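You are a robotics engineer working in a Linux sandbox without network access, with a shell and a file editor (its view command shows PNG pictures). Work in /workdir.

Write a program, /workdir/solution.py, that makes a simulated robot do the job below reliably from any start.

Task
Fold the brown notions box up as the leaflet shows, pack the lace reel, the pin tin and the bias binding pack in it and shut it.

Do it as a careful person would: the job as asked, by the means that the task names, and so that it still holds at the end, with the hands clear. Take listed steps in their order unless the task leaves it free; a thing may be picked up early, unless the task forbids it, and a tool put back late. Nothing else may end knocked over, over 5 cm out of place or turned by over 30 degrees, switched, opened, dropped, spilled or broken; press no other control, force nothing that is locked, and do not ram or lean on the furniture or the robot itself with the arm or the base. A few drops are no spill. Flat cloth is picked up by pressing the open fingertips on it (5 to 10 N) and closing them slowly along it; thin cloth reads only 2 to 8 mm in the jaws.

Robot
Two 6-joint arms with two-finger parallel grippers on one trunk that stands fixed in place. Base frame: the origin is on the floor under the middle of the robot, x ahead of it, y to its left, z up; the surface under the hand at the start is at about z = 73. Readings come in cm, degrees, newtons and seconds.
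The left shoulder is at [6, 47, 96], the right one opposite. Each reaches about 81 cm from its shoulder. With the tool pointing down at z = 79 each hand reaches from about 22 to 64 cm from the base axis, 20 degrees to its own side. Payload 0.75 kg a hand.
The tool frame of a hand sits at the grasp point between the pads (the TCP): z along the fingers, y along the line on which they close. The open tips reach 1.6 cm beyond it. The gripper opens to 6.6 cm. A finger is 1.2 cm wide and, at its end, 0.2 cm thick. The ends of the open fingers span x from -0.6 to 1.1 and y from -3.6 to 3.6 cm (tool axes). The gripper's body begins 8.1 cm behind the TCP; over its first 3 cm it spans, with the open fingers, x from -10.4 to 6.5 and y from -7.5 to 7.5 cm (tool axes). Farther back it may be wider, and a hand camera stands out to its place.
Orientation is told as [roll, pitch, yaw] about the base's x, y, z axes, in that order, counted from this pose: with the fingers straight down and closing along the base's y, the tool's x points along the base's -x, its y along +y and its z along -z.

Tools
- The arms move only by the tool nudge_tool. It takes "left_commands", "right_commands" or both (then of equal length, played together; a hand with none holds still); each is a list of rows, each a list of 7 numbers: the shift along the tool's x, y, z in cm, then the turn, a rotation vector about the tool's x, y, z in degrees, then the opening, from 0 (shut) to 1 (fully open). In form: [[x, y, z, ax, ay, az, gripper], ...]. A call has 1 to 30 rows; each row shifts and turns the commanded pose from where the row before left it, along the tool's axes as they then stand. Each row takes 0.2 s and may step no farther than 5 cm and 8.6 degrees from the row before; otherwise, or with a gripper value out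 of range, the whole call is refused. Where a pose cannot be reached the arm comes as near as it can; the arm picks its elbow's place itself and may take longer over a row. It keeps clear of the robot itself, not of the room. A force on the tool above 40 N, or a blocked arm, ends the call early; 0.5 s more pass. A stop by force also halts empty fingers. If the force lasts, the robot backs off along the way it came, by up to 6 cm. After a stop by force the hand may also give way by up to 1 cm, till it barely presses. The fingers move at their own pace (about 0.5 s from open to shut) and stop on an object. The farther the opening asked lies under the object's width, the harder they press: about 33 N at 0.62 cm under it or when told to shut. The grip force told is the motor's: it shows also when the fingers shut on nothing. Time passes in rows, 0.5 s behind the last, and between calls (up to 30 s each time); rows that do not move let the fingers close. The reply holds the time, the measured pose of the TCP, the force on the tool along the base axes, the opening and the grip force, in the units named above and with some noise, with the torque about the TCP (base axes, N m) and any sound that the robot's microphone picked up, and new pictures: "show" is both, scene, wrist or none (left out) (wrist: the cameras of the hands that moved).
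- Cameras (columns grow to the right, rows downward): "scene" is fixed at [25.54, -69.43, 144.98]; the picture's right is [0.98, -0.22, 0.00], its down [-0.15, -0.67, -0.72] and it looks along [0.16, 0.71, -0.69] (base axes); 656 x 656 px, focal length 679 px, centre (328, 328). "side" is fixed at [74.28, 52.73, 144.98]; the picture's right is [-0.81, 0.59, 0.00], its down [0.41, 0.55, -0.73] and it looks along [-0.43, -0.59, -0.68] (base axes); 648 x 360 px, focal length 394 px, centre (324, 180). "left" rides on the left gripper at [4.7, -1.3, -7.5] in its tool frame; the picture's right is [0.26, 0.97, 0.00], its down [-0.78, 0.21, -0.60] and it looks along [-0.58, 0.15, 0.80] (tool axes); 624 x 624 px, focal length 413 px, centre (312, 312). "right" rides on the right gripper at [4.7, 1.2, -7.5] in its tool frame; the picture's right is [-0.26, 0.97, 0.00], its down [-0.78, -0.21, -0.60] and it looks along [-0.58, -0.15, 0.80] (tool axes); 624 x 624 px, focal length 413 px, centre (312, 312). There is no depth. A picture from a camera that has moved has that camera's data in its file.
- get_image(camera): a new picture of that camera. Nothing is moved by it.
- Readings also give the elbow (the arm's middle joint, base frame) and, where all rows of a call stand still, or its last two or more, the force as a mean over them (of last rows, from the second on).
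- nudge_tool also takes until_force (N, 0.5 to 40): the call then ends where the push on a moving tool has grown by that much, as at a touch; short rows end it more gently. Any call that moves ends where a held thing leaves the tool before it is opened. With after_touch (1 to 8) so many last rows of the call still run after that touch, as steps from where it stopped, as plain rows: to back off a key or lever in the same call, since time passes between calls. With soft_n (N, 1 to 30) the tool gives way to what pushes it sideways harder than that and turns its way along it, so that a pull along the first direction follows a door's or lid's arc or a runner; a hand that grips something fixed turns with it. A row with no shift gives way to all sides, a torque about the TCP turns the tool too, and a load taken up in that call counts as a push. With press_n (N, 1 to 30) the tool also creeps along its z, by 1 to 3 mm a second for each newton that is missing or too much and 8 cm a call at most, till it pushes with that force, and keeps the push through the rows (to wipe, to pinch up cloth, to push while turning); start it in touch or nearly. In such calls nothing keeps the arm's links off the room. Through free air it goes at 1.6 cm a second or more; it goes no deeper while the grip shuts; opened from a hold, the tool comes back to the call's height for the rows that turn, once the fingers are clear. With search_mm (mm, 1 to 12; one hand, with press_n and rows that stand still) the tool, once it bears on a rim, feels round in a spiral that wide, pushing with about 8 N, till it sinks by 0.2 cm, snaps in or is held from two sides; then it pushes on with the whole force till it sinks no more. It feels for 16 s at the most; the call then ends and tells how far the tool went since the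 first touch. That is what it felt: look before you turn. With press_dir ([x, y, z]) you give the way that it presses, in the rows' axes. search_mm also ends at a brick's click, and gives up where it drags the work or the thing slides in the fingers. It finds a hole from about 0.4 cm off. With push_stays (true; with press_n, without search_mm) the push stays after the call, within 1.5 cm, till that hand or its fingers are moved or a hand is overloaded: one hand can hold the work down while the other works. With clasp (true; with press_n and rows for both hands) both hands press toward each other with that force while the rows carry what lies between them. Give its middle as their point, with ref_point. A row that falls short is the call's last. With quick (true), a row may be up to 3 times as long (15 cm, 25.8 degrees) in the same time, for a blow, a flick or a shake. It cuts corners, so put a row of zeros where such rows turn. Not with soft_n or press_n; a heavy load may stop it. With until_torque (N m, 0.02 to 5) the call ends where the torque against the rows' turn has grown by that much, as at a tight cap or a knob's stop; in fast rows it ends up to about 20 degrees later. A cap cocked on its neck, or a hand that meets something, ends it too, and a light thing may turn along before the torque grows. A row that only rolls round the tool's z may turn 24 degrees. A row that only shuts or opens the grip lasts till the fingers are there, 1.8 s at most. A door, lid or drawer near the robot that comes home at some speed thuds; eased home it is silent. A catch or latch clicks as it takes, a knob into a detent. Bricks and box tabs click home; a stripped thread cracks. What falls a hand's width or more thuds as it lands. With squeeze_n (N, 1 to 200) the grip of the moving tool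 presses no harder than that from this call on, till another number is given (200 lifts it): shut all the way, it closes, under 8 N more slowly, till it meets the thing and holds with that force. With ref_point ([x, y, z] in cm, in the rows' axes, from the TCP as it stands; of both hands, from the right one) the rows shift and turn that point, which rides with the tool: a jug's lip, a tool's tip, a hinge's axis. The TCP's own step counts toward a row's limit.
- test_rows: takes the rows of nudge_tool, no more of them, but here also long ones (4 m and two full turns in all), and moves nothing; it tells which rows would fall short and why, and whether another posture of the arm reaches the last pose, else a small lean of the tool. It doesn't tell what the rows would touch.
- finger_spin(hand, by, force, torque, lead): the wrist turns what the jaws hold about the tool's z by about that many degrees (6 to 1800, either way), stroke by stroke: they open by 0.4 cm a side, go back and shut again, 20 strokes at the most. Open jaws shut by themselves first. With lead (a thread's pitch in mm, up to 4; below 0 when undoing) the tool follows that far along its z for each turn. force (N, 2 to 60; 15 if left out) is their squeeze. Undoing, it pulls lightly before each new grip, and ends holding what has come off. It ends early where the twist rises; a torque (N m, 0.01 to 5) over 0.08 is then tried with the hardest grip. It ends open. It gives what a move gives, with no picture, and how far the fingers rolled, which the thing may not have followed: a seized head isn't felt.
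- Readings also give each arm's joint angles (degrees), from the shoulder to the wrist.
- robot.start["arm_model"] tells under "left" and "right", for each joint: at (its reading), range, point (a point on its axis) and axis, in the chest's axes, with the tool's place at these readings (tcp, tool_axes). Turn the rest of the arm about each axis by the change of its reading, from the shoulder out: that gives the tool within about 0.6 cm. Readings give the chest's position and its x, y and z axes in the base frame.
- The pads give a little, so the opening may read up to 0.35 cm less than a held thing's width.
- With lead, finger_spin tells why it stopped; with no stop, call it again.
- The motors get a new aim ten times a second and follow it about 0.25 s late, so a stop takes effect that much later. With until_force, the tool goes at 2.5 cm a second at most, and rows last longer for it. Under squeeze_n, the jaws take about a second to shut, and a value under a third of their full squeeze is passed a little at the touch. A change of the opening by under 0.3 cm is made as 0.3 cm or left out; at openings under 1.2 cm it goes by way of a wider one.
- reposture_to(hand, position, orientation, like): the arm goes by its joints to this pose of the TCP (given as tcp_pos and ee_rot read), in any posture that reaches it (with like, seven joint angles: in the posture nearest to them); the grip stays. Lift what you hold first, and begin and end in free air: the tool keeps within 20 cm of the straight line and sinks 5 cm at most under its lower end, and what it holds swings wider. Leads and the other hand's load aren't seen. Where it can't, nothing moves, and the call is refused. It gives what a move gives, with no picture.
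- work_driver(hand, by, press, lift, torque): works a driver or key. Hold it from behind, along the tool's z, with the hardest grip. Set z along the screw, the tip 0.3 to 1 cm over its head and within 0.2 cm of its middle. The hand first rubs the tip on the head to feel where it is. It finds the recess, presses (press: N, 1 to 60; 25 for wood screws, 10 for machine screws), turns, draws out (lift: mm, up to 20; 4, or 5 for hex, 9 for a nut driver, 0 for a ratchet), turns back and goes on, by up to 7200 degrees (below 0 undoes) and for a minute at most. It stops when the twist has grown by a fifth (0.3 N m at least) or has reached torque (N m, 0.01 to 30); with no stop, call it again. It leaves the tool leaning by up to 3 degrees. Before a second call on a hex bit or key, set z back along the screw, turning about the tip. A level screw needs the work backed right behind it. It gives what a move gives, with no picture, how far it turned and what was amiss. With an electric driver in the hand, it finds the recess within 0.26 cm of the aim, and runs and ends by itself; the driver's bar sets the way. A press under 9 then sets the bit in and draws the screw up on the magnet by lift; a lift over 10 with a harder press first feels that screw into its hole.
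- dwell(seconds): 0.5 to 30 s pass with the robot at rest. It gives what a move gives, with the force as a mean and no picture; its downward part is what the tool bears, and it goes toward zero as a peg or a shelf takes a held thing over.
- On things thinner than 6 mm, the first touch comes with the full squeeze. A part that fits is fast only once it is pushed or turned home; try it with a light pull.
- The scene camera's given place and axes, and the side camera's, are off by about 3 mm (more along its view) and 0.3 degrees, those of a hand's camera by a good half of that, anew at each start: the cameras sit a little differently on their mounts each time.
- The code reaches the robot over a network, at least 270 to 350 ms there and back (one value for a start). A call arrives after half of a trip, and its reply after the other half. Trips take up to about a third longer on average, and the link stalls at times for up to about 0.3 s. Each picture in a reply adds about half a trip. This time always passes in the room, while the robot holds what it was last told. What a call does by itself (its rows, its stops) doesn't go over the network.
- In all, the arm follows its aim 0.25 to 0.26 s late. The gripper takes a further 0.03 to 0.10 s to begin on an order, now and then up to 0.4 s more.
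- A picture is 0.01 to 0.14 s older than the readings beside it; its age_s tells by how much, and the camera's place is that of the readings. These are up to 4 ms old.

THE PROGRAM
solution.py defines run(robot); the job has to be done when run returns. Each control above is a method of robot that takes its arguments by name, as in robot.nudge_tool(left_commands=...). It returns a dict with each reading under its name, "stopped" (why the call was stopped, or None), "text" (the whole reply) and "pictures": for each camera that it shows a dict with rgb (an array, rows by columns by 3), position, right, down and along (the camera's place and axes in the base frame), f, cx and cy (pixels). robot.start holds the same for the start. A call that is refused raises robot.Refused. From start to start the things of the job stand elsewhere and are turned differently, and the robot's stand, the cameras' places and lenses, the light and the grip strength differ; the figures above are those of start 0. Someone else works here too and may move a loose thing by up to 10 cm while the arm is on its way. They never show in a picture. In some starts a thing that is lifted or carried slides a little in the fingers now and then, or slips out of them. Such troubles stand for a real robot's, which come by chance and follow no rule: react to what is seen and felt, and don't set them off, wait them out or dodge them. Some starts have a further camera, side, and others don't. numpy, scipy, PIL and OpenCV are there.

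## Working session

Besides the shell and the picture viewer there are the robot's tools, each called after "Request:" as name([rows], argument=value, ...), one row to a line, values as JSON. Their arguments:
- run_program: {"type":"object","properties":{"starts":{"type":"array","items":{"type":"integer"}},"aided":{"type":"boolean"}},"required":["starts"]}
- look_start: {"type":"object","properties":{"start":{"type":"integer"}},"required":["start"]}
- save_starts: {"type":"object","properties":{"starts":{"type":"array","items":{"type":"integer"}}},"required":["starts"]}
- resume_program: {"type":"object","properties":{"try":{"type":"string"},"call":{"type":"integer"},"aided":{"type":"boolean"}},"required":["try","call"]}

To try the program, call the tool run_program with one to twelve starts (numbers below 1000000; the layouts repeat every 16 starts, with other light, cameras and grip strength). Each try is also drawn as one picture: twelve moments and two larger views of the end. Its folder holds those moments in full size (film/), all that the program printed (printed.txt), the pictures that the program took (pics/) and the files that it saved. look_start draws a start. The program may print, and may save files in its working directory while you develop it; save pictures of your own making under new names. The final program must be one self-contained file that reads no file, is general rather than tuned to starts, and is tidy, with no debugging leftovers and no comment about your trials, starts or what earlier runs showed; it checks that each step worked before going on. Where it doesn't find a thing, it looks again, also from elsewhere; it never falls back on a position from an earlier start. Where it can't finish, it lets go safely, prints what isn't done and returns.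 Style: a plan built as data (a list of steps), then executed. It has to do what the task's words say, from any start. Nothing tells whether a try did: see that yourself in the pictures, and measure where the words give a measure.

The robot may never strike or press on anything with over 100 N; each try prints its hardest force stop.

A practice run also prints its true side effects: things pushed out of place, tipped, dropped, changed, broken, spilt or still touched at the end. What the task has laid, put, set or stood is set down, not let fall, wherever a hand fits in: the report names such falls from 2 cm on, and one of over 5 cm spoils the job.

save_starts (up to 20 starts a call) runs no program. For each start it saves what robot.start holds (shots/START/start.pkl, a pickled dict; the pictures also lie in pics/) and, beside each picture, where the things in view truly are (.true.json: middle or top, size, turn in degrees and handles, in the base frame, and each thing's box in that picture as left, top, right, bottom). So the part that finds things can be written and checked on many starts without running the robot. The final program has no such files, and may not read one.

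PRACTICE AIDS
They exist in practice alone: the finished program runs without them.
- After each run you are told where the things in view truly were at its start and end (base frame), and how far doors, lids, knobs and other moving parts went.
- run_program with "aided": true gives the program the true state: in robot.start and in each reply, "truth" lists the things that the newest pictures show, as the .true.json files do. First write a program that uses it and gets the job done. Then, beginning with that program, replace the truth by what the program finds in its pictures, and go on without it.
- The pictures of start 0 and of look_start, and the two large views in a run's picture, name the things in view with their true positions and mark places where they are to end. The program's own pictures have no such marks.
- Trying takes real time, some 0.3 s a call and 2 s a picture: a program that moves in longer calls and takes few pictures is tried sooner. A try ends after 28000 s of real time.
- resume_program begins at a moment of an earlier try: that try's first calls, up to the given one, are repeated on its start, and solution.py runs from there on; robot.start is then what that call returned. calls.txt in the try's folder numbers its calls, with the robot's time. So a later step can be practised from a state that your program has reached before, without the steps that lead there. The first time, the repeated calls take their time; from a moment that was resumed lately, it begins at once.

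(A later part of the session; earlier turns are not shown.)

Request:
run_program(starts=[102,103,105,106,107,110,111,118,96,97,98,99], aided=true)

```text
start 102: the program ran to its end; ended at 1092 s after 507 calls; force stops 0; side effects: none; picture: runs/131_start102/film.png
truly, at the start (base frame, cm): brown notions box middle [43.5, -15.4, 73.1], turned 163.0 degrees; lace reel middle [55.2, 22.4, 73.9], turned -66.0 degrees; brown notions box inside top [43.5, -15.5, 73.3], turned 163.0 degrees; pin tin middle [37.2, -50.7, 73.9], turned 96.0 degrees; bias binding pack middle [44.5, 16.5, 73.8], turned 170.0 degrees; brown notions box back wall middle [40.9, -24.3, 73.1], turned to -0.0 degrees (shut 90.0, open 0.0); brown notions box right back ear middle [30.3, -21.1, 73.1], turned to 0.0 degrees (shut 90.0, open 0.0); brown notions box right side middle [32.9, -12.2, 73.1], turned to 0.0 degrees (shut 90.0, open 0.0); brown notions box lid middle [38.4, -32.7, 73.1], turned to -0.0 degrees (shut 90.0, open 0.0); brown notions box right lid wing middle [28.7, -30.2, 73.1], turned to 0.0 degrees (shut 90.0, open 0.0); brown notions box right front ear middle [35.6, -3.1, 73.1], turned to -0.0 degrees (shut 90.0, open 0.0); brown notions box left back ear middle [51.5, -27.4, 73.1], turned to 0.0 degrees (shut 90.0, open 0.0); brown notions box front wall middle [46.2, -6.4, 73.1], turned to -0.0 degrees (shut 90.0, open 0.0); brown notions box left side middle [54.1, -18.5, 73.1], turned to 0.0 degrees (shut 90.0, open 0.0); brown notions box left lid wing middle [47.9, -35.9, 73.1], turned to 0.0 degrees (shut 90.0, open 0.0); brown notions box lid flap middle [36.0, -40.7, 73.1], turned to 0.0 degrees (shut 90.0, open 0.0)
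truly, at the end (base frame, cm): brown notions box middle [38.8, 1.1, 73.1], turned -179.0 degrees; lace reel middle [42.0, 3.2, 74.2], turned -130.0 degrees; brown notions box inside top [38.8, 1.0, 73.3], turned -179.0 degrees; pin tin middle [35.2, 3.1, 74.2], turned -167.0 degrees; bias binding pack middle [39.5, -2.0, 74.1], turned -178.0 degrees; folded red blouse middle [46.8, 41.5, 75.7], turned -89.0 degrees; folded red blouse middle [47.5, 40.7, 73.9], turned -91.0 degrees; brown notions box wall top middle [38.6, 7.7, 77.9], turned to 90.8 degrees (shut 90.0, open 0.0); brown notions box right front ear middle [32.9, 7.6, 75.6], turned to 89.6 degrees (shut 90.0, open 0.0); brown notions box front wall middle [38.6, 8.1, 75.6], turned to 89.4 degrees (shut 90.0, open 0.0); brown notions box right back ear middle [32.9, -5.6, 75.6], turned to 89.6 degrees (shut 90.0, open 0.0); brown notions box inner wall middle [38.6, 7.4, 75.6], turned to 88.4 degrees (shut 90.0, open 0.0); brown notions box lid flap middle [38.6, 7.0, 75.6], turned to 87.9 degrees (shut 90.0, open 0.0); brown notions box back wall middle [38.9, -5.8, 75.6], turned to 89.7 degrees (shut 90.0, open 0.0); brown notions box left front ear middle [44.4, 7.8, 75.6], turned to 89.6 degrees (shut 90.0, open 0.0); brown notions box left back ear middle [44.9, -5.3, 75.6], turned to 89.6 degrees (shut 90.0, open 0.0)
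truly, parts that move: brown notions box back wall turns from 90 (shut) to 0 (open) degrees: -0 at the start, -2.3 to 90.6 on the way, 89.7 at the end; brown notions box right back ear turns from 90 (shut) to 0 (open) degrees: 0 at the start, -16.4 to 155.8 on the way, 89.6 at the end; brown notions box right side turns from 90 (shut) to 0 (open) degrees: 0 at the start, -0.1 to 144.9 on the way, 89.4 at the end; brown notions box lid turns from 90 (shut) to 0 (open) degrees: -0 at the start, -0.8 to 92.2 on the way, 92.2 at the end; brown notions box right lid wing turns from 90 (shut) to 0 (open) degrees: 0 at the start, 0 to 164.1 on the way, 94.6 at the end; brown notions box right front ear turns from 90 (shut) to 0 (open) degrees: -0 at the start, -16.2 to 151.6 on the way, 89.6 at the end; brown notions box left back ear turns from 90 (shut) to 0 (open) degrees: 0 at the start, -12.4 to 156.5 on the way, 89.6 at the end; brown notions box front wall turns from 90 (shut) to 0 (open) degrees: -0 at the start, -0.1 to 90.6 on the way, 89.4 at the end
The box is folded, packed and shut.

start 103: the program ran to its end; ended at 993 s after 458 calls; force stops 0; side effects: none; picture: runs/131_start103/film.png
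truly, at the start (base frame, cm): brown notions box middle [41.9, -4.5, 73.1], turned -12.0 degrees; lace reel middle [34.7, 40.8, 73.9], turned -155.0 degrees; brown notions box inside top [41.9, -4.3, 73.3], turned -12.0 degrees; pin tin middle [58.4, -31.6, 73.9], turned -61.0 degrees; bias binding pack middle [51.3, 33.9, 73.8], turned -93.0 degrees; brown notions box left side middle [31.1, -2.1, 73.1], turned to -0.0 degrees (shut 90.0, open 0.0); brown notions box left front ear middle [29.0, -11.4, 73.1], turned to -0.0 degrees (shut 90.0, open 0.0); brown notions box front wall middle [39.9, -13.6, 73.1], turned to -0.0 degrees (shut 90.0, open 0.0); brown notions box wall top middle [39.3, -16.3, 73.1], turned to -0.0 degrees (shut 90.0, open 0.0); brown notions box inner wall middle [38.7, -18.9, 73.1], turned to 0.0 degrees (shut 90.0, open 0.0); brown notions box left lid wing middle [36.1, 15.7, 73.1], turned to 0.0 degrees (shut 90.0, open 0.0); brown notions box left back ear middle [33.1, 6.9, 73.1], turned to 0.0 degrees (shut 90.0, open 0.0); brown notions box back wall middle [43.9, 4.6, 73.1], turned to -0.0 degrees (shut 90.0, open 0.0); brown notions box lid flap middle [47.6, 21.4, 73.1], turned to 0.0 degrees (shut 90.0, open 0.0); brown notions box right side middle [52.7, -6.9, 73.1], turned to 0.0 degrees (shut 90.0, open 0.0); brown notions box right front ear middle [50.6, -16.2, 73.1], turned to -0.0 degrees (shut 90.0, open 0.0)
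truly, at the end (base frame, cm): brown notions box middle [38.1, 0.3, 73.1], turned 0.0 degrees; lace reel middle [34.6, -2.2, 74.2], turned 127.0 degrees; brown notions box inside top [38.1, 0.4, 73.3], turned 0.0 degrees; pin tin middle [41.1, -1.5, 74.2], turned 12.0 degrees; bias binding pack middle [38.6, 3.6, 74.1], turned 0.0 degrees; button middle [47.2, -55.7, 85.0], turned 100.0 degrees; button middle [49.7, -54.9, 85.0], turned 50.0 degrees; button bowl middle [49.0, -57.0, 87.4], turned 0.0 degrees; brown notions box wall top middle [38.1, -6.3, 78.0], turned to 90.0 degrees (shut 90.0, open 0.0); button middle [51.2, -57.0, 85.0], turned 0.0 degrees; brown notions box left front ear middle [32.3, -6.3, 75.6], turned to 89.6 degrees (shut 90.0, open 0.0); brown notions box left back ear middle [32.1, 6.8, 75.6], turned to 89.6 degrees (shut 90.0, open 0.0); brown notions box front wall middle [38.1, -6.7, 75.6], turned to 89.4 degrees (shut 90.0, open 0.0); brown notions box back wall middle [38.1, 7.2, 75.6], turned to 90.0 degrees (shut 90.0, open 0.0); brown notions box inner wall middle [38.1, -6.0, 75.6], turned to 89.2 degrees (shut 90.0, open 0.0); brown notions box lid flap middle [38.1, -5.6, 75.5], turned to 88.2 degrees (shut 90.0, open 0.0)
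truly, parts that move: brown notions box left side turns from 90 (shut) to 0 (open) degrees: -0 at the start, -0 to 145 on the way, 89.4 at the end; brown notions box left front ear turns from 90 (shut) to 0 (open) degrees: -0 at the start, -16.4 to 151.5 on the way, 89.6 at the end; brown notions box front wall turns from 90 (shut) to 0 (open) degrees: -0 at the start, -0 to 90.6 on the way, 89.4 at the end; brown notions box wall top turns from 90 (shut) to 0 (open) degrees: -0 at the start, -0 to 90 on the way, 90 at the end; brown notions box inner wall turns from 90 (shut) to 0 (open) degrees: 0 at the start, -0.2 to 111 on the way, 89.2 at the end; brown notions box left lid wing turns from 90 (shut) to 0 (open) degrees: 0 at the start, 0 to 169.4 on the way, 91.8 at the end; brown notions box left back ear turns from 90 (shut) to 0 (open) degrees: 0 at the start, -16.5 to 154.5 on the way, 89.6 at the end; brown notions box back wall turns from 90 (shut) to 0 (open) degrees: -0 at the start, -2.5 to 90.6 on the way, 90 at the end
The box is folded, packed and shut.

start 105: the program ran to its end; ended at 1065 s after 481 calls; force stops 0; side effects: none; picture: runs/131_start105/film.png
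truly, at the start (base frame, cm): brown notions box middle [44.6, -11.6, 73.1], turned 3.0 degrees; lace reel middle [44.2, 34.4, 73.9], turned -4.0 degrees; brown notions box inside top [44.6, -11.4, 73.3], turned 3.0 degrees; pin tin middle [34.6, -34.6, 73.9], turned 95.0 degrees; bias binding pack middle [32.8, 25.2, 73.8], turned -43.0 degrees; brown notions box left lid wing middle [33.8, 6.4, 73.1], turned to 0.0 degrees (shut 90.0, open 0.0); brown notions box lid flap middle [43.4, 14.9, 73.1], turned to 0.0 degrees (shut 90.0, open 0.0); brown notions box left side middle [33.5, -12.1, 73.1], turned to 0.0 degrees (shut 90.0, open 0.0); brown notions box lid middle [43.8, 6.5, 73.1], turned to -0.0 degrees (shut 90.0, open 0.0); brown notions box left front ear middle [34.0, -21.6, 73.1], turned to -0.0 degrees (shut 90.0, open 0.0); brown notions box left back ear middle [33.1, -2.8, 73.1], turned to 0.0 degrees (shut 90.0, open 0.0); brown notions box front wall middle [45.0, -20.9, 73.1], turned to -0.0 degrees (shut 90.0, open 0.0); brown notions box back wall middle [44.2, -2.3, 73.1], turned to -0.0 degrees (shut 90.0, open 0.0); brown notions box wall top middle [45.1, -23.6, 73.1], turned to -0.0 degrees (shut 90.0, open 0.0); brown notions box inner wall middle [45.3, -26.3, 73.1], turned to 0.0 degrees (shut 90.0, open 0.0); brown notions box right lid wing middle [53.8, 7.3, 73.1], turned to 0.0 degrees (shut 90.0, open 0.0)
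truly, at the end (base frame, cm): brown notions box middle [37.7, -0.6, 73.1], turned 0.0 degrees; brown notions box inside top [37.7, -0.4, 73.3], turned 0.0 degrees; pin tin middle [40.6, -2.5, 74.2], turned 162.0 degrees; bias binding pack middle [38.2, 2.6, 74.1], turned 0.0 degrees; folded red blouse middle [46.8, 51.5, 75.7], turned -89.0 degrees; brown notions box wall top middle [37.6, -7.2, 77.9], turned to 91.1 degrees (shut 90.0, open 0.0); brown notions box left front ear middle [31.9, -7.1, 75.6], turned to 89.6 degrees (shut 90.0, open 0.0); folded red blouse middle [47.5, 50.7, 73.9], turned -91.0 degrees; brown notions box front wall middle [37.6, -7.5, 75.6], turned to 89.4 degrees (shut 90.0, open 0.0); brown notions box left back ear middle [31.8, 6.1, 75.6], turned to 89.5 degrees (shut 90.0, open 0.0); brown notions box inner wall middle [37.6, -6.8, 75.6], turned to 88.1 degrees (shut 90.0, open 0.0); brown notions box back wall middle [37.7, 6.4, 75.6], turned to 89.1 degrees (shut 90.0, open 0.0); brown notions box lid flap middle [37.6, -6.4, 75.5], turned to 87.1 degrees (shut 90.0, open 0.0); brown notions box right front ear middle [43.4, -7.2, 75.6], turned to 89.6 degrees (shut 90.0, open 0.0); brown notions box right back ear middle [43.7, 6.0, 75.6], turned to 89.5 degrees (shut 90.0, open 0.0); brown notions box lid middle [37.7, 0.0, 77.7], turned to 92.9 degrees (shut 90.0, open 0.0)
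truly, parts that move: brown notions box left lid wing turns from 90 (shut) to 0 (open) degrees: 0 at the start, 0 to 163.1 on the way, 93.3 at the end; brown notions box lid flap turns from 90 (shut) to 0 (open) degrees: 0 at the start, 0 to 116 on the way, 87.1 at the end; brown notions box left side turns from 90 (shut) to 0 (open) degrees: 0 at the start, 0 to 145 on the way, 89.4 at the end; brown notions box lid turns from 90 (shut) to 0 (open) degrees: -0 at the start, -0.6 to 92.9 on the way, 92.9 at the end; brown notions box left front ear turns from 90 (shut) to 0 (open) degrees: -0 at the start, -16.2 to 151.8 on the way, 89.6 at the end; brown notions box left back ear turns from 90 (shut) to 0 (open) degrees: 0 at the start, -16.3 to 157.9 on the way, 89.5 at the end; brown notions box front wall turns from 90 (shut) to 0 (open) degrees: -0 at the start, -0 to 90.6 on the way, 89.4 at the end; brown notions box back wall turns from 90 (shut) to 0 (open) degrees: -0 at the start, -1.7 to 90.6 on the way, 89.1 at the end
The box is folded, packed and shut.

start 106: the program ran to its end; ended at 963 s after 448 calls; force stops 0; side effects: none; picture: runs/131_start106/film.png
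truly, at the start (base frame, cm): brown notions box middle [46.2, 9.1, 73.1], turned 4.0 degrees; lace reel middle [58.4, 43.7, 73.9], turned 37.0 degrees; brown notions box inside top [46.2, 9.3, 73.3], turned 4.0 degrees; pin tin middle [54.8, -32.7, 73.9], turned -133.0 degrees; bias binding pack middle [39.4, 44.2, 73.8], turned -132.0 degrees; brown notions box left lid wing middle [35.0, 26.8, 73.1], turned to 0.0 degrees (shut 90.0, open 0.0); brown notions box left back ear middle [34.6, 17.6, 73.1], turned to 0.0 degrees (shut 90.0, open 0.0); brown notions box lid middle [45.0, 27.2, 73.1], turned to -0.0 degrees (shut 90.0, open 0.0); brown notions box back wall middle [45.6, 18.4, 73.1], turned to -0.0 degrees (shut 90.0, open 0.0); brown notions box left front ear middle [35.9, -1.2, 73.1], turned to -0.0 degrees (shut 90.0, open 0.0); brown notions box left side middle [35.2, 8.3, 73.1], turned to 0.0 degrees (shut 90.0, open 0.0); brown notions box lid flap middle [44.4, 35.5, 73.1], turned to 0.0 degrees (shut 90.0, open 0.0); brown notions box wall top middle [47.1, -3.0, 73.1], turned to -0.0 degrees (shut 90.0, open 0.0); brown notions box inner wall middle [47.3, -5.6, 73.1], turned to 0.0 degrees (shut 90.0, open 0.0); brown notions box front wall middle [46.9, -0.2, 73.1], turned to -0.0 degrees (shut 90.0, open 0.0); brown notions box right lid wing middle [54.9, 28.2, 73.1], turned to 0.0 degrees (shut 90.0, open 0.0)
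truly, at the end (base frame, cm): brown notions box middle [37.6, -0.2, 73.1], turned -1.0 degrees; lace reel middle [34.0, -2.5, 74.2], turned -49.0 degrees; brown notions box inside top [37.6, -0.1, 73.3], turned -1.0 degrees; pin tin middle [40.7, -1.9, 74.2], turned -56.0 degrees; bias binding pack middle [37.8, 3.2, 74.1], turned 179.0 degrees; button middle [47.2, -55.7, 85.0], turned 100.0 degrees; button middle [49.7, -54.9, 85.0], turned 50.0 degrees; button bowl middle [49.0, -57.0, 87.4], turned 0.0 degrees; brown notions box wall top middle [37.5, -6.8, 78.0], turned to 89.6 degrees (shut 90.0, open 0.0); button middle [51.2, -57.0, 85.0], turned 0.0 degrees; brown notions box left front ear middle [31.7, -6.7, 75.6], turned to 89.6 degrees (shut 90.0, open 0.0); brown notions box left back ear middle [31.7, 6.5, 75.6], turned to 89.4 degrees (shut 90.0, open 0.0); brown notions box front wall middle [37.5, -7.2, 75.6], turned to 89.4 degrees (shut 90.0, open 0.0); brown notions box inner wall middle [37.5, -6.4, 75.6], turned to 89.5 degrees (shut 90.0, open 0.0); brown notions box back wall middle [37.7, 6.8, 75.6], turned to 87.4 degrees (shut 90.0, open 0.0); brown notions box lid flap middle [37.5, -6.0, 75.9], turned to 86.6 degrees (shut 90.0, open 0.0)
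truly, parts that move: brown notions box left lid wing turns from 90 (shut) to 0 (open) degrees: 0 at the start, 0 to 167.8 on the way, 94.3 at the end; brown notions box left back ear turns from 90 (shut) to 0 (open) degrees: 0 at the start, -15.5 to 156.8 on the way, 89.4 at the end; brown notions box lid turns from 90 (shut) to 0 (open) degrees: -0 at the start, -0.8 to 93 on the way, 93 at the end; brown notions box back wall turns from 90 (shut) to 0 (open) degrees: -0 at the start, -1.7 to 90.7 on the way, 87.4 at the end; brown notions box left front ear turns from 90 (shut) to 0 (open) degrees: -0 at the start, -15.3 to 151.4 on the way, 89.6 at the end; brown notions box left side turns from 90 (shut) to 0 (open) degrees: 0 at the start, 0 to 144.8 on the way, 89.5 at the end; brown notions box lid flap turns from 90 (shut) to 0 (open) degrees: 0 at the start, 0 to 115.3 on the way, 86.6 at the end; brown notions box wall top turns from 90 (shut) to 0 (open) degrees: -0 at the start, -0 to 89.6 on the way, 89.6 at the end
The box is folded, packed and shut.

start 107: the program ran to its end; ended at 1062 s after 486 calls; force stops 0; side effects: none; picture: runs/131_start107/film.png
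truly, at the start (base frame, cm): brown notions box middle [41.5, 4.6, 73.1], turned -34.0 degrees; lace reel middle [48.5, 40.4, 73.9], turned -113.0 degrees; brown notions box inside top [41.6, 4.7, 73.3], turned -34.0 degrees; pin tin middle [56.6, -18.8, 73.9], turned -37.0 degrees; bias binding pack middle [62.7, 37.3, 73.8], turned -102.0 degrees; brown notions box wall top middle [34.8, -5.4, 73.1], turned to -0.0 degrees (shut 90.0, open 0.0); brown notions box front wall middle [36.3, -3.1, 73.1], turned to -0.0 degrees (shut 90.0, open 0.0); brown notions box inner wall middle [33.3, -7.7, 73.1], turned to 0.0 degrees (shut 90.0, open 0.0); brown notions box left front ear middle [27.1, 2.9, 73.1], turned to -0.0 degrees (shut 90.0, open 0.0); brown notions box right front ear middle [45.4, -9.5, 73.1], turned to -0.0 degrees (shut 90.0, open 0.0); brown notions box left side middle [32.3, 10.8, 73.1], turned to 0.0 degrees (shut 90.0, open 0.0); brown notions box right side middle [50.7, -1.6, 73.1], turned to 0.0 degrees (shut 90.0, open 0.0); brown notions box left lid wing middle [43.5, 25.5, 73.1], turned to 0.0 degrees (shut 90.0, open 0.0); brown notions box back wall middle [46.7, 12.3, 73.1], turned to -0.0 degrees (shut 90.0, open 0.0); brown notions box lid flap middle [56.3, 26.6, 73.1], turned to 0.0 degrees (shut 90.0, open 0.0); folded red blouse middle [46.8, 61.5, 75.7], turned -89.0 degrees
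truly, at the end (base frame, cm): brown notions box middle [37.7, -0.2, 73.1], turned -1.0 degrees; lace reel middle [34.0, -3.0, 74.2], turned 165.0 degrees; brown notions box inside top [37.7, 0.0, 73.3], turned -1.0 degrees; pin tin middle [40.5, -2.1, 74.2], turned 23.0 degrees; bias binding pack middle [38.2, 2.8, 74.1], turned -180.0 degrees; button bowl middle [49.0, -57.0, 87.4], turned 0.0 degrees; brown notions box wall top middle [37.6, -6.8, 77.9], turned to 90.8 degrees (shut 90.0, open 0.0); brown notions box left front ear middle [31.9, -6.7, 75.6], turned to 89.6 degrees (shut 90.0, open 0.0); brown notions box left back ear middle [31.8, 6.5, 75.6], turned to 89.6 degrees (shut 90.0, open 0.0); brown notions box front wall middle [37.6, -7.1, 75.6], turned to 89.4 degrees (shut 90.0, open 0.0); brown notions box inner wall middle [37.6, -6.4, 75.6], turned to 88.4 degrees (shut 90.0, open 0.0); brown notions box back wall middle [37.8, 6.7, 75.6], turned to 89.8 degrees (shut 90.0, open 0.0); brown notions box lid flap middle [37.6, -6.1, 75.6], turned to 88.0 degrees (shut 90.0, open 0.0); brown notions box right back ear middle [43.8, 6.3, 75.6], turned to 89.6 degrees (shut 90.0, open 0.0); brown notions box lid middle [37.7, 0.3, 77.7], turned to 92.1 degrees (shut 90.0, open 0.0); folded red blouse middle [46.8, 61.5, 75.7], turned -89.0 degrees
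truly, parts that move: brown notions box wall top turns from 90 (shut) to 0 (open) degrees: -0 at the start, -0 to 90.8 on the way, 90.8 at the end; brown notions box front wall turns from 90 (shut) to 0 (open) degrees: -0 at the start, -0.2 to 90.6 on the way, 89.4 at the end; brown notions box inner wall turns from 90 (shut) to 0 (open) degrees: 0 at the start, 0 to 109.9 on the way, 88.4 at the end; brown notions box left front ear turns from 90 (shut) to 0 (open) degrees: -0 at the start, -16.7 to 151.5 on the way, 89.6 at the end; brown notions box right front ear turns from 90 (shut) to 0 (open) degrees: -0 at the start, -13.1 to 151.5 on the way, 89.6 at the end; brown notions box left side turns from 90 (shut) to 0 (open) degrees: 0 at the start, 0 to 145.3 on the way, 89.4 at the end; brown notions box right side turns from 90 (shut) to 0 (open) degrees: 0 at the start, 0 to 143.7 on the way, 89.4 at the end; brown notions box left lid wing turns from 90 (shut) to 0 (open) degrees: 0 at the start, 0 to 160.4 on the way, 91.9 at the end
The box is folded, packed and shut.

start 110: the program ran to its end; ended at 1034 s after 487 calls; force stops 0; side effects: none; picture: runs/131_start110/film.png
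truly, at the start (base frame, cm): brown notions box middle [46.8, -1.4, 73.1], turned -6.0 degrees; lace reel middle [54.5, 43.9, 73.9], turned 6.0 degrees; brown notions box inside top [46.8, -1.2, 73.3], turned -6.0 degrees; pin tin middle [34.8, -24.7, 73.9], turned 80.0 degrees; bias binding pack middle [45.1, 33.7, 73.8], turned -154.0 degrees; brown notions box left front ear middle [34.8, -9.6, 73.1], turned to -0.0 degrees (shut 90.0, open 0.0); brown notions box left lid wing middle [38.9, 18.1, 73.1], turned to 0.0 degrees (shut 90.0, open 0.0); brown notions box left side middle [35.8, -0.1, 73.1], turned to 0.0 degrees (shut 90.0, open 0.0); brown notions box front wall middle [45.8, -10.6, 73.1], turned to -0.0 degrees (shut 90.0, open 0.0); brown notions box wall top middle [45.5, -13.4, 73.1], turned to -0.0 degrees (shut 90.0, open 0.0); brown notions box left back ear middle [36.9, 9.1, 73.1], turned to 0.0 degrees (shut 90.0, open 0.0); brown notions box inner wall middle [45.2, -16.0, 73.1], turned to 0.0 degrees (shut 90.0, open 0.0); brown notions box lid middle [48.8, 16.7, 73.1], turned to -0.0 degrees (shut 90.0, open 0.0); brown notions box lid flap middle [49.8, 24.9, 73.1], turned to 0.0 degrees (shut 90.0, open 0.0); brown notions box back wall middle [47.8, 7.9, 73.1], turned to -0.0 degrees (shut 90.0, open 0.0); brown notions box right front ear middle [56.7, -12.0, 73.1], turned to -0.0 degrees (shut 90.0, open 0.0)
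truly, at the end (base frame, cm): brown notions box middle [38.0, -0.2, 73.1], turned 1.0 degrees; lace reel middle [34.3, -2.8, 74.2], turned -79.0 degrees; brown notions box inside top [38.0, -0.1, 73.3], turned 1.0 degrees; pin tin middle [41.1, -2.2, 74.2], turned 132.0 degrees; bias binding pack middle [38.2, 3.1, 74.1], turned -179.0 degrees; button bowl middle [49.0, -57.0, 87.4], turned 0.0 degrees; brown notions box wall top middle [38.1, -6.8, 77.9], turned to 90.8 degrees (shut 90.0, open 0.0); brown notions box left front ear middle [32.4, -6.9, 75.6], turned to 89.6 degrees (shut 90.0, open 0.0); brown notions box left back ear middle [32.0, 6.3, 75.6], turned to 89.5 degrees (shut 90.0, open 0.0); brown notions box front wall middle [38.1, -7.2, 75.6], turned to 89.4 degrees (shut 90.0, open 0.0); brown notions box back wall middle [38.0, 6.8, 75.6], turned to 88.3 degrees (shut 90.0, open 0.0); brown notions box inner wall middle [38.1, -6.4, 75.6], turned to 88.4 degrees (shut 90.0, open 0.0); brown notions box lid flap middle [38.1, -6.0, 75.6], turned to 86.6 degrees (shut 90.0, open 0.0); brown notions box right front ear middle [43.9, -6.8, 75.6], turned to 89.6 degrees (shut 90.0, open 0.0); brown notions box right back ear middle [43.9, 6.4, 75.6], turned to 89.5 degrees (shut 90.0, open 0.0); folded red blouse middle [46.8, 61.5, 75.7], turned -89.0 degrees
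truly, parts that move: brown notions box left front ear turns from 90 (shut) to 0 (open) degrees: -0 at the start, -16.5 to 152 on the way, 89.6 at the end; brown notions box left lid wing turns from 90 (shut) to 0 (open) degrees: 0 at the start, 0 to 169.4 on the way, 94.5 at the end; brown notions box left side turns from 90 (shut) to 0 (open) degrees: 0 at the start, -0.1 to 145.2 on the way, 89.4 at the end; brown notions box front wall turns from 90 (shut) to 0 (open) degrees: -0 at the start, -0 to 90.6 on the way, 89.4 at the end; brown notions box wall top turns from 90 (shut) to 0 (open) degrees: -0 at the start, -0 to 90.8 on the way, 90.8 at the end; brown notions box left back ear turns from 90 (shut) to 0 (open) degrees: 0 at the start, -16.6 to 156.2 on the way, 89.5 at the end; brown notions box inner wall turns from 90 (shut) to 0 (open) degrees: 0 at the start, -0.1 to 110.1 on the way, 88.4 at the end; brown notions box lid turns from 90 (shut) to 0 (open) degrees: -0 at the start, -0.8 to 93.3 on the way, 93.3 at the end
The box is folded, packed and shut.

start 111: the program ran to its end; ended at 1094 s after 498 calls; force stops 0; side effects: none; picture: runs/131_start111/film.png
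truly, at the start (base frame, cm): brown notions box middle [41.5, -2.1, 73.1], turned -1.0 degrees; lace reel middle [56.0, 22.7, 73.9], turned -34.0 degrees; brown notions box inside top [41.5, -1.9, 73.3], turned -1.0 degrees; pin tin middle [41.2, -33.4, 73.9], turned -49.0 degrees; bias binding pack middle [62.0, 33.4, 73.8], turned 59.0 degrees; brown notions box lid flap middle [42.0, 24.4, 73.1], turned to 0.0 degrees (shut 90.0, open 0.0); brown notions box lid middle [41.8, 16.0, 73.1], turned to -0.0 degrees (shut 90.0, open 0.0); brown notions box left lid wing middle [31.8, 16.5, 73.1], turned to 0.0 degrees (shut 90.0, open 0.0); brown notions box right lid wing middle [51.8, 16.2, 73.1], turned to 0.0 degrees (shut 90.0, open 0.0); brown notions box back wall middle [41.7, 7.2, 73.1], turned to -0.0 degrees (shut 90.0, open 0.0); brown notions box left back ear middle [30.6, 7.4, 73.1], turned to 0.0 degrees (shut 90.0, open 0.0); brown notions box left front ear middle [30.3, -11.4, 73.1], turned to -0.0 degrees (shut 90.0, open 0.0); brown notions box inner wall middle [41.3, -16.9, 73.1], turned to 0.0 degrees (shut 90.0, open 0.0); brown notions box wall top middle [41.3, -14.2, 73.1], turned to -0.0 degrees (shut 90.0, open 0.0); brown notions box front wall middle [41.4, -11.4, 73.1], turned to -0.0 degrees (shut 90.0, open 0.0); brown notions box right back ear middle [52.7, 7.0, 73.1], turned to 0.0 degrees (shut 90.0, open 0.0)
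truly, at the end (base frame, cm): brown notions box middle [38.2, 0.2, 73.1], turned 0.0 degrees; lace reel middle [34.5, -2.1, 74.2], turned -87.0 degrees; brown notions box inside top [38.2, 0.4, 73.3], turned 0.0 degrees; pin tin middle [41.4, -1.4, 74.2], turned 21.0 degrees; bias binding pack middle [37.9, 3.7, 74.1], turned 0.0 degrees; folded red blouse middle [46.8, 51.5, 75.7], turned -89.0 degrees; brown notions box wall top middle [38.2, -6.4, 77.9], turned to 92.5 degrees (shut 90.0, open 0.0); folded red blouse middle [47.5, 50.7, 73.9], turned -91.0 degrees; brown notions box left front ear middle [32.5, -6.4, 75.6], turned to 89.6 degrees (shut 90.0, open 0.0); brown notions box left back ear middle [32.2, 6.8, 75.6], turned to 89.4 degrees (shut 90.0, open 0.0); brown notions box front wall middle [38.2, -6.7, 75.6], turned to 89.4 degrees (shut 90.0, open 0.0); brown notions box back wall middle [38.2, 7.2, 75.6], turned to 87.5 degrees (shut 90.0, open 0.0); brown notions box inner wall middle [38.2, -6.0, 75.6], turned to 86.7 degrees (shut 90.0, open 0.0); brown notions box lid flap middle [38.2, -5.6, 75.5], turned to 85.1 degrees (shut 90.0, open 0.0); brown notions box right front ear middle [43.9, -6.4, 75.5], turned to 89.6 degrees (shut 90.0, open 0.0); brown notions box right back ear middle [44.1, 6.8, 75.5], turned to 89.4 degrees (shut 90.0, open 0.0)
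truly, parts that move: brown notions box lid flap turns from 90 (shut) to 0 (open) degrees: 0 at the start, 0 to 115.5 on the way, 85.1 at the end; brown notions box lid turns from 90 (shut) to 0 (open) degrees: -0 at the start, -1.1 to 94.5 on the way, 94.5 at the end; brown notions box left lid wing turns from 90 (shut) to 0 (open) degrees: 0 at the start, 0 to 165.4 on the way, 94.6 at the end; brown notions box right lid wing turns from 90 (shut) to 0 (open) degrees: 0 at the start, 0 to 164.4 on the way, 89.9 at the end; brown notions box back wall turns from 90 (shut) to 0 (open) degrees: -0 at the start, -1.9 to 90.7 on the way, 87.5 at the end; brown notions box left back ear turns from 90 (shut) to 0 (open) degrees: 0 at the start, -16.5 to 156.2 on the way, 89.4 at the end; brown notions box left front ear turns from 90 (shut) to 0 (open) degrees: -0 at the start, -16.4 to 152.1 on the way, 89.6 at the end; brown notions box inner wall turns from 90 (shut) to 0 (open) degrees: 0 at the start, 0 to 110.4 on the way, 86.7 at the end
The box is folded, packed and shut.

start 118: the program ran to its end; ended at 1042 s after 507 calls; force stops 0; side effects: none; picture: runs/131_start118/film.png
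truly, at the start (base frame, cm): brown notions box middle [43.5, -15.4, 73.1], turned 163.0 degrees; lace reel middle [55.2, 22.4, 73.9], turned -66.0 degrees; brown notions box inside top [43.5, -15.5, 73.3], turned 163.0 degrees; pin tin middle [37.2, -50.7, 73.9], turned 96.0 degrees; bias binding pack middle [44.5, 16.5, 73.8], turned 170.0 degrees; brown notions box back wall middle [40.9, -24.3, 73.1], turned to -0.0 degrees (shut 90.0, open 0.0); brown notions box right back ear middle [30.3, -21.1, 73.1], turned to 0.0 degrees (shut 90.0, open 0.0); brown notions box right side middle [32.9, -12.2, 73.1], turned to 0.0 degrees (shut 90.0, open 0.0); brown notions box right front ear middle [35.6, -3.1, 73.1], turned to -0.0 degrees (shut 90.0, open 0.0); brown notions box lid middle [38.4, -32.7, 73.1], turned to -0.0 degrees (shut 90.0, open 0.0); brown notions box right lid wing middle [28.7, -30.2, 73.1], turned to 0.0 degrees (shut 90.0, open 0.0); brown notions box inner wall middle [47.7, -1.2, 73.1], turned to -0.0 degrees (shut 90.0, open 0.0); brown notions box left back ear middle [51.5, -27.4, 73.1], turned to 0.0 degrees (shut 90.0, open 0.0); brown notions box front wall middle [46.2, -6.4, 73.1], turned to -0.0 degrees (shut 90.0, open 0.0); brown notions box wall top middle [47.0, -3.8, 73.1], turned to -0.0 degrees (shut 90.0, open 0.0); brown notions box left side middle [54.1, -18.5, 73.1], turned to 0.0 degrees (shut 90.0, open 0.0)
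truly, at the end (base frame, cm): brown notions box middle [38.5, 0.8, 73.1], turned -178.0 degrees; lace reel middle [41.5, 2.5, 74.2], turned -128.0 degrees; brown notions box inside top [38.5, 0.6, 73.3], turned -178.0 degrees; pin tin middle [34.8, 3.2, 74.2], turned -165.0 degrees; bias binding pack middle [39.1, -2.4, 74.1], turned -179.0 degrees; folded red blouse middle [47.0, 40.9, 75.7], turned -88.0 degrees; folded red blouse middle [47.8, 40.3, 73.9], turned -91.0 degrees; brown notions box wall top middle [38.2, 7.4, 77.9], turned to 92.9 degrees (shut 90.0, open 0.0); brown notions box right front ear middle [32.5, 7.2, 75.6], turned to 89.6 degrees (shut 90.0, open 0.0); brown notions box right back ear middle [32.7, -6.0, 75.6], turned to 89.4 degrees (shut 90.0, open 0.0); brown notions box front wall middle [38.2, 7.7, 75.6], turned to 89.4 degrees (shut 90.0, open 0.0); brown notions box inner wall middle [38.3, 7.0, 75.6], turned to 86.3 degrees (shut 90.0, open 0.0); brown notions box back wall middle [38.7, -6.2, 75.6], turned to 87.5 degrees (shut 90.0, open 0.0); brown notions box lid flap middle [38.3, 6.6, 75.4], turned to 84.8 degrees (shut 90.0, open 0.0); brown notions box left front ear middle [44.0, 7.6, 75.5], turned to 89.6 degrees (shut 90.0, open 0.0); brown notions box left back ear middle [44.6, -5.6, 75.5], turned to 89.4 degrees (shut 90.0, open 0.0)
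truly, parts that move: brown notions box back wall turns from 90 (shut) to 0 (open) degrees: -0 at the start, -1 to 90.6 on the way, 87.5 at the end; brown notions box right back ear turns from 90 (shut) to 0 (open) degrees: 0 at the start, -16 to 156.6 on the way, 89.4 at the end; brown notions box right side turns from 90 (shut) to 0 (open) degrees: 0 at the start, 0 to 144.9 on the way, 89.7 at the end; brown notions box right front ear turns from 90 (shut) to 0 (open) degrees: -0 at the start, -15.8 to 151.6 on the way, 89.6 at the end; brown notions box lid turns from 90 (shut) to 0 (open) degrees: -0 at the start, -0.8 to 94.9 on the way, 94.9 at the end; brown notions box right lid wing turns from 90 (shut) to 0 (open) degrees: 0 at the start, 0 to 165.5 on the way, 91.3 at the end; brown notions box inner wall turns from 90 (shut) to 0 (open) degrees: -0 at the start, -0.1 to 110.3 on the way, 86.3 at the end; brown notions box left back ear turns from 90 (shut) to 0 (open) degrees: 0 at the start, -12.9 to 157.1 on the way, 89.4 at the end
The box is folded, packed and shut.

start 96: the program ran to its end; ended at 1049 s after 495 calls; force stops 0; side effects: none; picture: runs/131_start96/film.png
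truly, at the start (base frame, cm): brown notions box middle [44.3, -9.5, 73.1], turned -12.0 degrees; lace reel middle [39.6, 27.9, 73.9], turned -58.0 degrees; brown notions box inside top [44.3, -9.4, 73.3], turned -12.0 degrees; pin tin middle [42.2, -35.8, 73.9], turned -175.0 degrees; bias binding pack middle [36.0, 19.7, 73.8], turned -165.0 degrees; brown notions box front wall middle [42.4, -18.7, 73.1], turned to -0.0 degrees (shut 90.0, open 0.0); brown notions box wall top middle [41.8, -21.3, 73.1], turned to -0.0 degrees (shut 90.0, open 0.0); brown notions box left front ear middle [31.5, -16.6, 73.1], turned to -0.0 degrees (shut 90.0, open 0.0); brown notions box left lid wing middle [38.2, 10.5, 73.1], turned to 0.0 degrees (shut 90.0, open 0.0); brown notions box inner wall middle [41.3, -24.0, 73.1], turned to 0.0 degrees (shut 90.0, open 0.0); brown notions box left side middle [33.4, -7.3, 73.1], turned to 0.0 degrees (shut 90.0, open 0.0); brown notions box lid flap middle [49.7, 16.4, 73.1], turned to 0.0 degrees (shut 90.0, open 0.0); brown notions box lid middle [48.0, 8.2, 73.1], turned to -0.0 degrees (shut 90.0, open 0.0); brown notions box right front ear middle [53.2, -21.1, 73.1], turned to -0.0 degrees (shut 90.0, open 0.0); brown notions box left back ear middle [35.3, 1.8, 73.1], turned to 0.0 degrees (shut 90.0, open 0.0); brown notions box right side middle [55.1, -11.8, 73.1], turned to 0.0 degrees (shut 90.0, open 0.0)
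truly, at the end (base frame, cm): brown notions box middle [38.7, -0.5, 73.1], turned 0.0 degrees; lace reel middle [35.0, -2.8, 74.2], turned -128.0 degrees; pin tin middle [42.1, -2.3, 74.2], turned -102.0 degrees; bias binding pack middle [39.1, 2.9, 74.1], turned 180.0 degrees; folded red blouse middle [46.8, 51.5, 75.7], turned -89.0 degrees; brown notions box wall top middle [38.7, -7.1, 78.0], turned to 90.5 degrees (shut 90.0, open 0.0); folded red blouse middle [47.5, 50.7, 73.9], turned -91.0 degrees; brown notions box left front ear middle [32.9, -7.1, 75.6], turned to 89.6 degrees (shut 90.0, open 0.0); brown notions box left back ear middle [32.8, 6.1, 75.6], turned to 89.4 degrees (shut 90.0, open 0.0); brown notions box front wall middle [38.7, -7.4, 75.6], turned to 89.4 degrees (shut 90.0, open 0.0); brown notions box inner wall middle [38.7, -6.7, 75.6], turned to 88.6 degrees (shut 90.0, open 0.0); brown notions box back wall middle [38.8, 6.5, 75.6], turned to 87.4 degrees (shut 90.0, open 0.0); brown notions box lid flap middle [38.7, -6.3, 75.9], turned to 86.7 degrees (shut 90.0, open 0.0); brown notions box right front ear middle [44.4, -7.1, 75.6], turned to 89.6 degrees (shut 90.0, open 0.0); brown notions box right back ear middle [44.7, 6.1, 75.6], turned to 89.4 degrees (shut 90.0, open 0.0); brown notions box lid middle [38.7, 0.2, 77.9], turned to 92.9 degrees (shut 90.0, open 0.0)
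truly, parts that move: brown notions box front wall turns from 90 (shut) to 0 (open) degrees: -0 at the start, -0 to 90.6 on the way, 89.4 at the end; brown notions box wall top turns from 90 (shut) to 0 (open) degrees: -0 at the start, -0 to 90.5 on the way, 90.5 at the end; brown notions box left front ear turns from 90 (shut) to 0 (open) degrees: -0 at the start, -16.8 to 152.1 on the way, 89.6 at the end; brown notions box left lid wing turns from 90 (shut) to 0 (open) degrees: 0 at the start, 0 to 165.6 on the way, 88.8 at the end; brown notions box inner wall turns from 90 (shut) to 0 (open) degrees: 0 at the start, 0 to 110.9 on the way, 88.6 at the end; brown notions box left side turns from 90 (shut) to 0 (open) degrees: 0 at the start, 0 to 145.2 on the way, 89.4 at the end; brown notions box lid flap turns from 90 (shut) to 0 (open) degrees: 0 at the start, 0 to 115.6 on the way, 86.7 at the end; brown notions box lid turns from 90 (shut) to 0 (open) degrees: -0 at the start, -0.7 to 92.9 on the way, 92.9 at the end
The box is folded, packed and shut.

start 97: the program ran to its end; ended at 1005 s after 463 calls; force stops 1, the hardest at 40 N; side effects: none; picture: runs/131_start97/film.png
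truly, at the start (base frame, cm): brown notions box middle [46.9, -4.3, 73.1], turned 11.0 degrees; lace reel middle [45.8, 33.4, 73.9], turned 19.0 degrees; brown notions box inside top [46.9, -4.2, 73.3], turned 11.0 degrees; pin tin middle [53.5, -39.7, 73.9], turned -34.0 degrees; bias binding pack middle [33.1, 33.8, 73.8], turned 93.0 degrees; brown notions box left front ear middle [37.9, -15.8, 73.1], turned to -0.0 degrees (shut 90.0, open 0.0); brown notions box left side middle [36.1, -6.5, 73.1], turned to 0.0 degrees (shut 90.0, open 0.0); brown notions box front wall middle [48.7, -13.5, 73.1], turned to -0.0 degrees (shut 90.0, open 0.0); brown notions box wall top middle [49.2, -16.2, 73.1], turned to -0.0 degrees (shut 90.0, open 0.0); brown notions box inner wall middle [49.8, -18.8, 73.1], turned to 0.0 degrees (shut 90.0, open 0.0); brown notions box left lid wing middle [33.6, 11.8, 73.1], turned to 0.0 degrees (shut 90.0, open 0.0); brown notions box left back ear middle [34.3, 2.6, 73.1], turned to 0.0 degrees (shut 90.0, open 0.0); brown notions box lid middle [43.5, 13.4, 73.1], turned to -0.0 degrees (shut 90.0, open 0.0); brown notions box lid flap middle [41.9, 21.6, 73.1], turned to 0.0 degrees (shut 90.0, open 0.0); brown notions box right front ear middle [59.6, -11.5, 73.1], turned to -0.0 degrees (shut 90.0, open 0.0); brown notions box back wall middle [45.2, 4.8, 73.1], turned to -0.0 degrees (shut 90.0, open 0.0)
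truly, at the end (base frame, cm): brown notions box middle [38.3, -0.2, 73.1], turned 0.0 degrees; brown notions box inside top [38.3, 0.0, 73.3], turned 0.0 degrees; pin tin middle [41.3, -2.1, 74.2], turned 48.0 degrees; bias binding pack middle [38.4, 3.3, 74.1], turned 0.0 degrees; folded red blouse middle [46.8, 51.5, 75.7], turned -89.0 degrees; brown notions box wall top middle [38.3, -6.8, 78.0], turned to 90.0 degrees (shut 90.0, open 0.0); folded red blouse middle [47.5, 50.7, 73.9], turned -91.0 degrees; brown notions box left front ear middle [32.5, -6.7, 75.6], turned to 89.6 degrees (shut 90.0, open 0.0); brown notions box left back ear middle [32.3, 6.4, 75.6], turned to 89.6 degrees (shut 90.0, open 0.0); brown notions box front wall middle [38.3, -7.1, 75.6], turned to 89.4 degrees (shut 90.0, open 0.0); brown notions box back wall middle [38.3, 6.8, 75.6], turned to 89.8 degrees (shut 90.0, open 0.0); brown notions box inner wall middle [38.3, -6.4, 75.6], turned to 89.1 degrees (shut 90.0, open 0.0); brown notions box lid flap middle [38.3, -6.0, 75.5], turned to 87.9 degrees (shut 90.0, open 0.0); brown notions box right front ear middle [44.0, -6.8, 75.6], turned to 89.6 degrees (shut 90.0, open 0.0); brown notions box right back ear middle [44.3, 6.4, 75.6], turned to 89.6 degrees (shut 90.0, open 0.0); brown notions box lid middle [38.3, 0.4, 77.7], turned to 92.2 degrees (shut 90.0, open 0.0)
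truly, parts that move: brown notions box left front ear turns from 90 (shut) to 0 (open) degrees: -0 at the start, -17 to 151.5 on the way, 89.6 at the end; brown notions box left side turns from 90 (shut) to 0 (open) degrees: 0 at the start, 0 to 145.4 on the way, 89.4 at the end; brown notions box front wall turns from 90 (shut) to 0 (open) degrees: -0 at the start, -0 to 90.6 on the way, 89.4 at the end; brown notions box wall top turns from 90 (shut) to 0 (open) degrees: -0 at the start, -0 to 90 on the way, 90 at the end; brown notions box inner wall turns from 90 (shut) to 0 (open) degrees: 0 at the start, -0.2 to 110.3 on the way, 89.1 at the end; brown notions box left lid wing turns from 90 (shut) to 0 (open) degrees: 0 at the start, 0 to 170.8 on the way, 92.7 at the end; brown notions box left back ear turns from 90 (shut) to 0 (open) degrees: 0 at the start, -17.1 to 150.9 on the way, 89.6 at the end; brown notions box lid turns from 90 (shut) to 0 (open) degrees: -0 at the start, -0.7 to 92.2 on the way, 92.2 at the end
The box is folded, packed and shut.

start 98: the program ran to its end; ended at 1108 s after 534 calls; force stops 0; side effects: none; picture: runs/131_start98/film.png
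truly, at the start (base frame, cm): brown notions box middle [45.8, -3.9, 73.1], turned 17.0 degrees; lace reel middle [55.0, 27.6, 73.9], turned 76.0 degrees; brown notions box inside top [45.8, -3.8, 73.3], turned 17.0 degrees; pin tin middle [51.6, -29.7, 73.9], turned -10.0 degrees; bias binding pack middle [41.5, 31.0, 73.8], turned 178.0 degrees; brown notions box left front ear middle [38.0, -16.2, 73.1], turned to -0.0 degrees (shut 90.0, open 0.0); brown notions box left side middle [35.2, -7.1, 73.1], turned to 0.0 degrees (shut 90.0, open 0.0); brown notions box left back ear middle [32.6, 1.7, 73.1], turned to 0.0 degrees (shut 90.0, open 0.0); brown notions box lid flap middle [38.1, 21.4, 73.1], turned to 0.0 degrees (shut 90.0, open 0.0); brown notions box front wall middle [48.5, -12.8, 73.1], turned to -0.0 degrees (shut 90.0, open 0.0); brown notions box wall top middle [49.3, -15.5, 73.1], turned to -0.0 degrees (shut 90.0, open 0.0); brown notions box lid middle [40.6, 13.4, 73.1], turned to -0.0 degrees (shut 90.0, open 0.0); brown notions box inner wall middle [50.1, -18.0, 73.1], turned to 0.0 degrees (shut 90.0, open 0.0); brown notions box left lid wing middle [30.9, 10.8, 73.1], turned to 0.0 degrees (shut 90.0, open 0.0); brown notions box right lid wing middle [50.0, 16.6, 73.1], turned to 0.0 degrees (shut 90.0, open 0.0); brown notions box back wall middle [43.1, 5.0, 73.1], turned to -0.0 degrees (shut 90.0, open 0.0)
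truly, at the end (base frame, cm): brown notions box middle [37.2, -0.1, 73.1], turned 0.0 degrees; lace reel middle [33.5, -2.7, 74.2], turned 16.0 degrees; pin tin middle [40.5, -1.9, 74.2], turned 58.0 degrees; bias binding pack middle [38.0, 3.4, 74.1], turned 180.0 degrees; button bowl middle [44.0, -62.0, 87.4], turned 0.0 degrees; brown notions box wall top middle [37.2, -6.7, 78.0], turned to 90.2 degrees (shut 90.0, open 0.0); folded red blouse middle [41.8, 56.5, 75.7], turned -89.0 degrees; brown notions box left back ear middle [31.3, 6.6, 75.6], turned to 89.6 degrees (shut 90.0, open 0.0); folded red blouse middle [42.5, 55.7, 73.9], turned -91.0 degrees; brown notions box back wall middle [37.3, 6.8, 75.6], turned to 89.9 degrees (shut 90.0, open 0.0); brown notions box inner wall middle [37.2, -6.3, 75.6], turned to 89.0 degrees (shut 90.0, open 0.0); brown notions box lid flap middle [37.2, -6.0, 75.6], turned to 88.1 degrees (shut 90.0, open 0.0); brown notions box right front ear middle [42.9, -6.7, 75.6], turned to 89.6 degrees (shut 90.0, open 0.0); brown notions box right back ear middle [43.3, 6.5, 75.6], turned to 89.6 degrees (shut 90.0, open 0.0); brown notions box lid middle [37.2, 0.4, 77.7], turned to 92.0 degrees (shut 90.0, open 0.0); brown notions box left lid wing middle [29.0, 0.3, 75.9], turned to 89.9 degrees (shut 90.0, open 0.0)
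truly, parts that move: brown notions box left front ear turns from 90 (shut) to 0 (open) degrees: -0 at the start, -15.8 to 151.8 on the way, 89.6 at the end; brown notions box left side turns from 90 (shut) to 0 (open) degrees: 0 at the start, 0 to 144.9 on the way, 89.4 at the end; brown notions box left back ear turns from 90 (shut) to 0 (open) degrees: 0 at the start, -15.9 to 157.7 on the way, 89.6 at the end; brown notions box lid flap turns from 90 (shut) to 0 (open) degrees: 0 at the start, 0 to 111.4 on the way, 88.1 at the end; brown notions box front wall turns from 90 (shut) to 0 (open) degrees: -0 at the start, -0.1 to 90.6 on the way, 89.4 at the end; brown notions box wall top turns from 90 (shut) to 0 (open) degrees: -0 at the start, -0 to 90.2 on the way, 90.2 at the end; brown notions box lid turns from 90 (shut) to 0 (open) degrees: -0 at the start, -0.6 to 92 on the way, 92 at the end; brown notions box inner wall turns from 90 (shut) to 0 (open) degrees: 0 at the start, 0 to 108.2 on the way, 89 at the end
The box is folded, packed and shut.

start 99: the program ran to its end; ended at 1057 s after 493 calls; force stops 0; side effects: none; picture: runs/131_start99/film.png
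truly, at the start (base frame, cm): brown notions box middle [42.3, 0.1, 73.1], turned -2.0 degrees; lace reel middle [53.2, 36.7, 73.9], turned 54.0 degrees; brown notions box inside top [42.3, 0.3, 73.3], turned -2.0 degrees; pin tin middle [48.4, -30.0, 73.9], turned 89.0 degrees; bias binding pack middle [32.4, 40.1, 73.8], turned 142.0 degrees; brown notions box left front ear middle [30.9, -8.9, 73.1], turned to -0.0 degrees (shut 90.0, open 0.0); brown notions box left side middle [31.3, 0.6, 73.1], turned to 0.0 degrees (shut 90.0, open 0.0); brown notions box front wall middle [41.9, -9.2, 73.1], turned to -0.0 degrees (shut 90.0, open 0.0); brown notions box wall top middle [41.8, -11.9, 73.1], turned to -0.0 degrees (shut 90.0, open 0.0); brown notions box left back ear middle [31.7, 9.8, 73.1], turned to 0.0 degrees (shut 90.0, open 0.0); brown notions box inner wall middle [41.7, -14.6, 73.1], turned to 0.0 degrees (shut 90.0, open 0.0); brown notions box left lid wing middle [33.1, 18.9, 73.1], turned to 0.0 degrees (shut 90.0, open 0.0); brown notions box lid middle [43.1, 18.2, 73.1], turned to -0.0 degrees (shut 90.0, open 0.0); brown notions box back wall middle [42.7, 9.4, 73.1], turned to -0.0 degrees (shut 90.0, open 0.0); brown notions box lid flap middle [43.4, 26.6, 73.1], turned to 0.0 degrees (shut 90.0, open 0.0); brown notions box right front ear middle [53.0, -9.8, 73.1], turned to -0.0 degrees (shut 90.0, open 0.0)
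truly, at the end (base frame, cm): brown notions box middle [37.8, -0.4, 73.1], turned -1.0 degrees; lace reel middle [34.2, -3.2, 74.2], turned -28.0 degrees; pin tin middle [40.6, -2.8, 74.2], turned 161.0 degrees; bias binding pack middle [37.6, 3.0, 74.1], turned 0.0 degrees; button bowl middle [49.0, -57.0, 87.4], turned 0.0 degrees; brown notions box wall top middle [37.7, -7.0, 77.9], turned to 91.8 degrees (shut 90.0, open 0.0); brown notions box left back ear middle [31.9, 6.2, 75.6], turned to 89.4 degrees (shut 90.0, open 0.0); brown notions box front wall middle [37.7, -7.4, 75.6], turned to 89.4 degrees (shut 90.0, open 0.0); brown notions box back wall middle [37.9, 6.6, 75.6], turned to 87.4 degrees (shut 90.0, open 0.0); brown notions box inner wall middle [37.7, -6.7, 75.6], turned to 87.4 degrees (shut 90.0, open 0.0); brown notions box lid flap middle [37.7, -6.2, 75.8], turned to 86.0 degrees (shut 90.0, open 0.0); brown notions box right front ear middle [43.4, -7.1, 75.6], turned to 89.6 degrees (shut 90.0, open 0.0); brown notions box right back ear middle [43.8, 6.1, 75.6], turned to 89.4 degrees (shut 90.0, open 0.0); brown notions box lid middle [37.8, 0.3, 77.8], turned to 93.6 degrees (shut 90.0, open 0.0); brown notions box left lid wing middle [29.5, 0.1, 76.0], turned to 88.4 degrees (shut 90.0, open 0.0); folded red blouse middle [46.8, 61.5, 75.7], turned -89.0 degrees
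truly, parts that move: brown notions box left front ear turns from 90 (shut) to 0 (open) degrees: -0 at the start, -16.4 to 151.6 on the way, 89.6 at the end; brown notions box left side turns from 90 (shut) to 0 (open) degrees: 0 at the start, -0.1 to 144.9 on the way, 89.5 at the end; brown notions box front wall turns from 90 (shut) to 0 (open) degrees: -0 at the start, -0 to 90.7 on the way, 89.4 at the end; brown notions box wall top turns from 90 (shut) to 0 (open) degrees: -0 at the start, -0 to 91.8 on the way, 91.8 at the end; brown notions box left back ear turns from 90 (shut) to 0 (open) degrees: 0 at the start, -16.6 to 158 on the way, 89.4 at the end; brown notions box inner wall turns from 90 (shut) to 0 (open) degrees: 0 at the start, -0.2 to 106.6 on the way, 87.4 at the end; brown notions box left lid wing turns from 90 (shut) to 0 (open) degrees: 0 at the start, 0 to 164.9 on the way, 88.4 at the end; brown notions box lid turns from 90 (shut) to 0 (open) degrees: -0 at the start, -0.7 to 93.6 on the way, 93.6 at the end
The box is folded, packed and shut.
```

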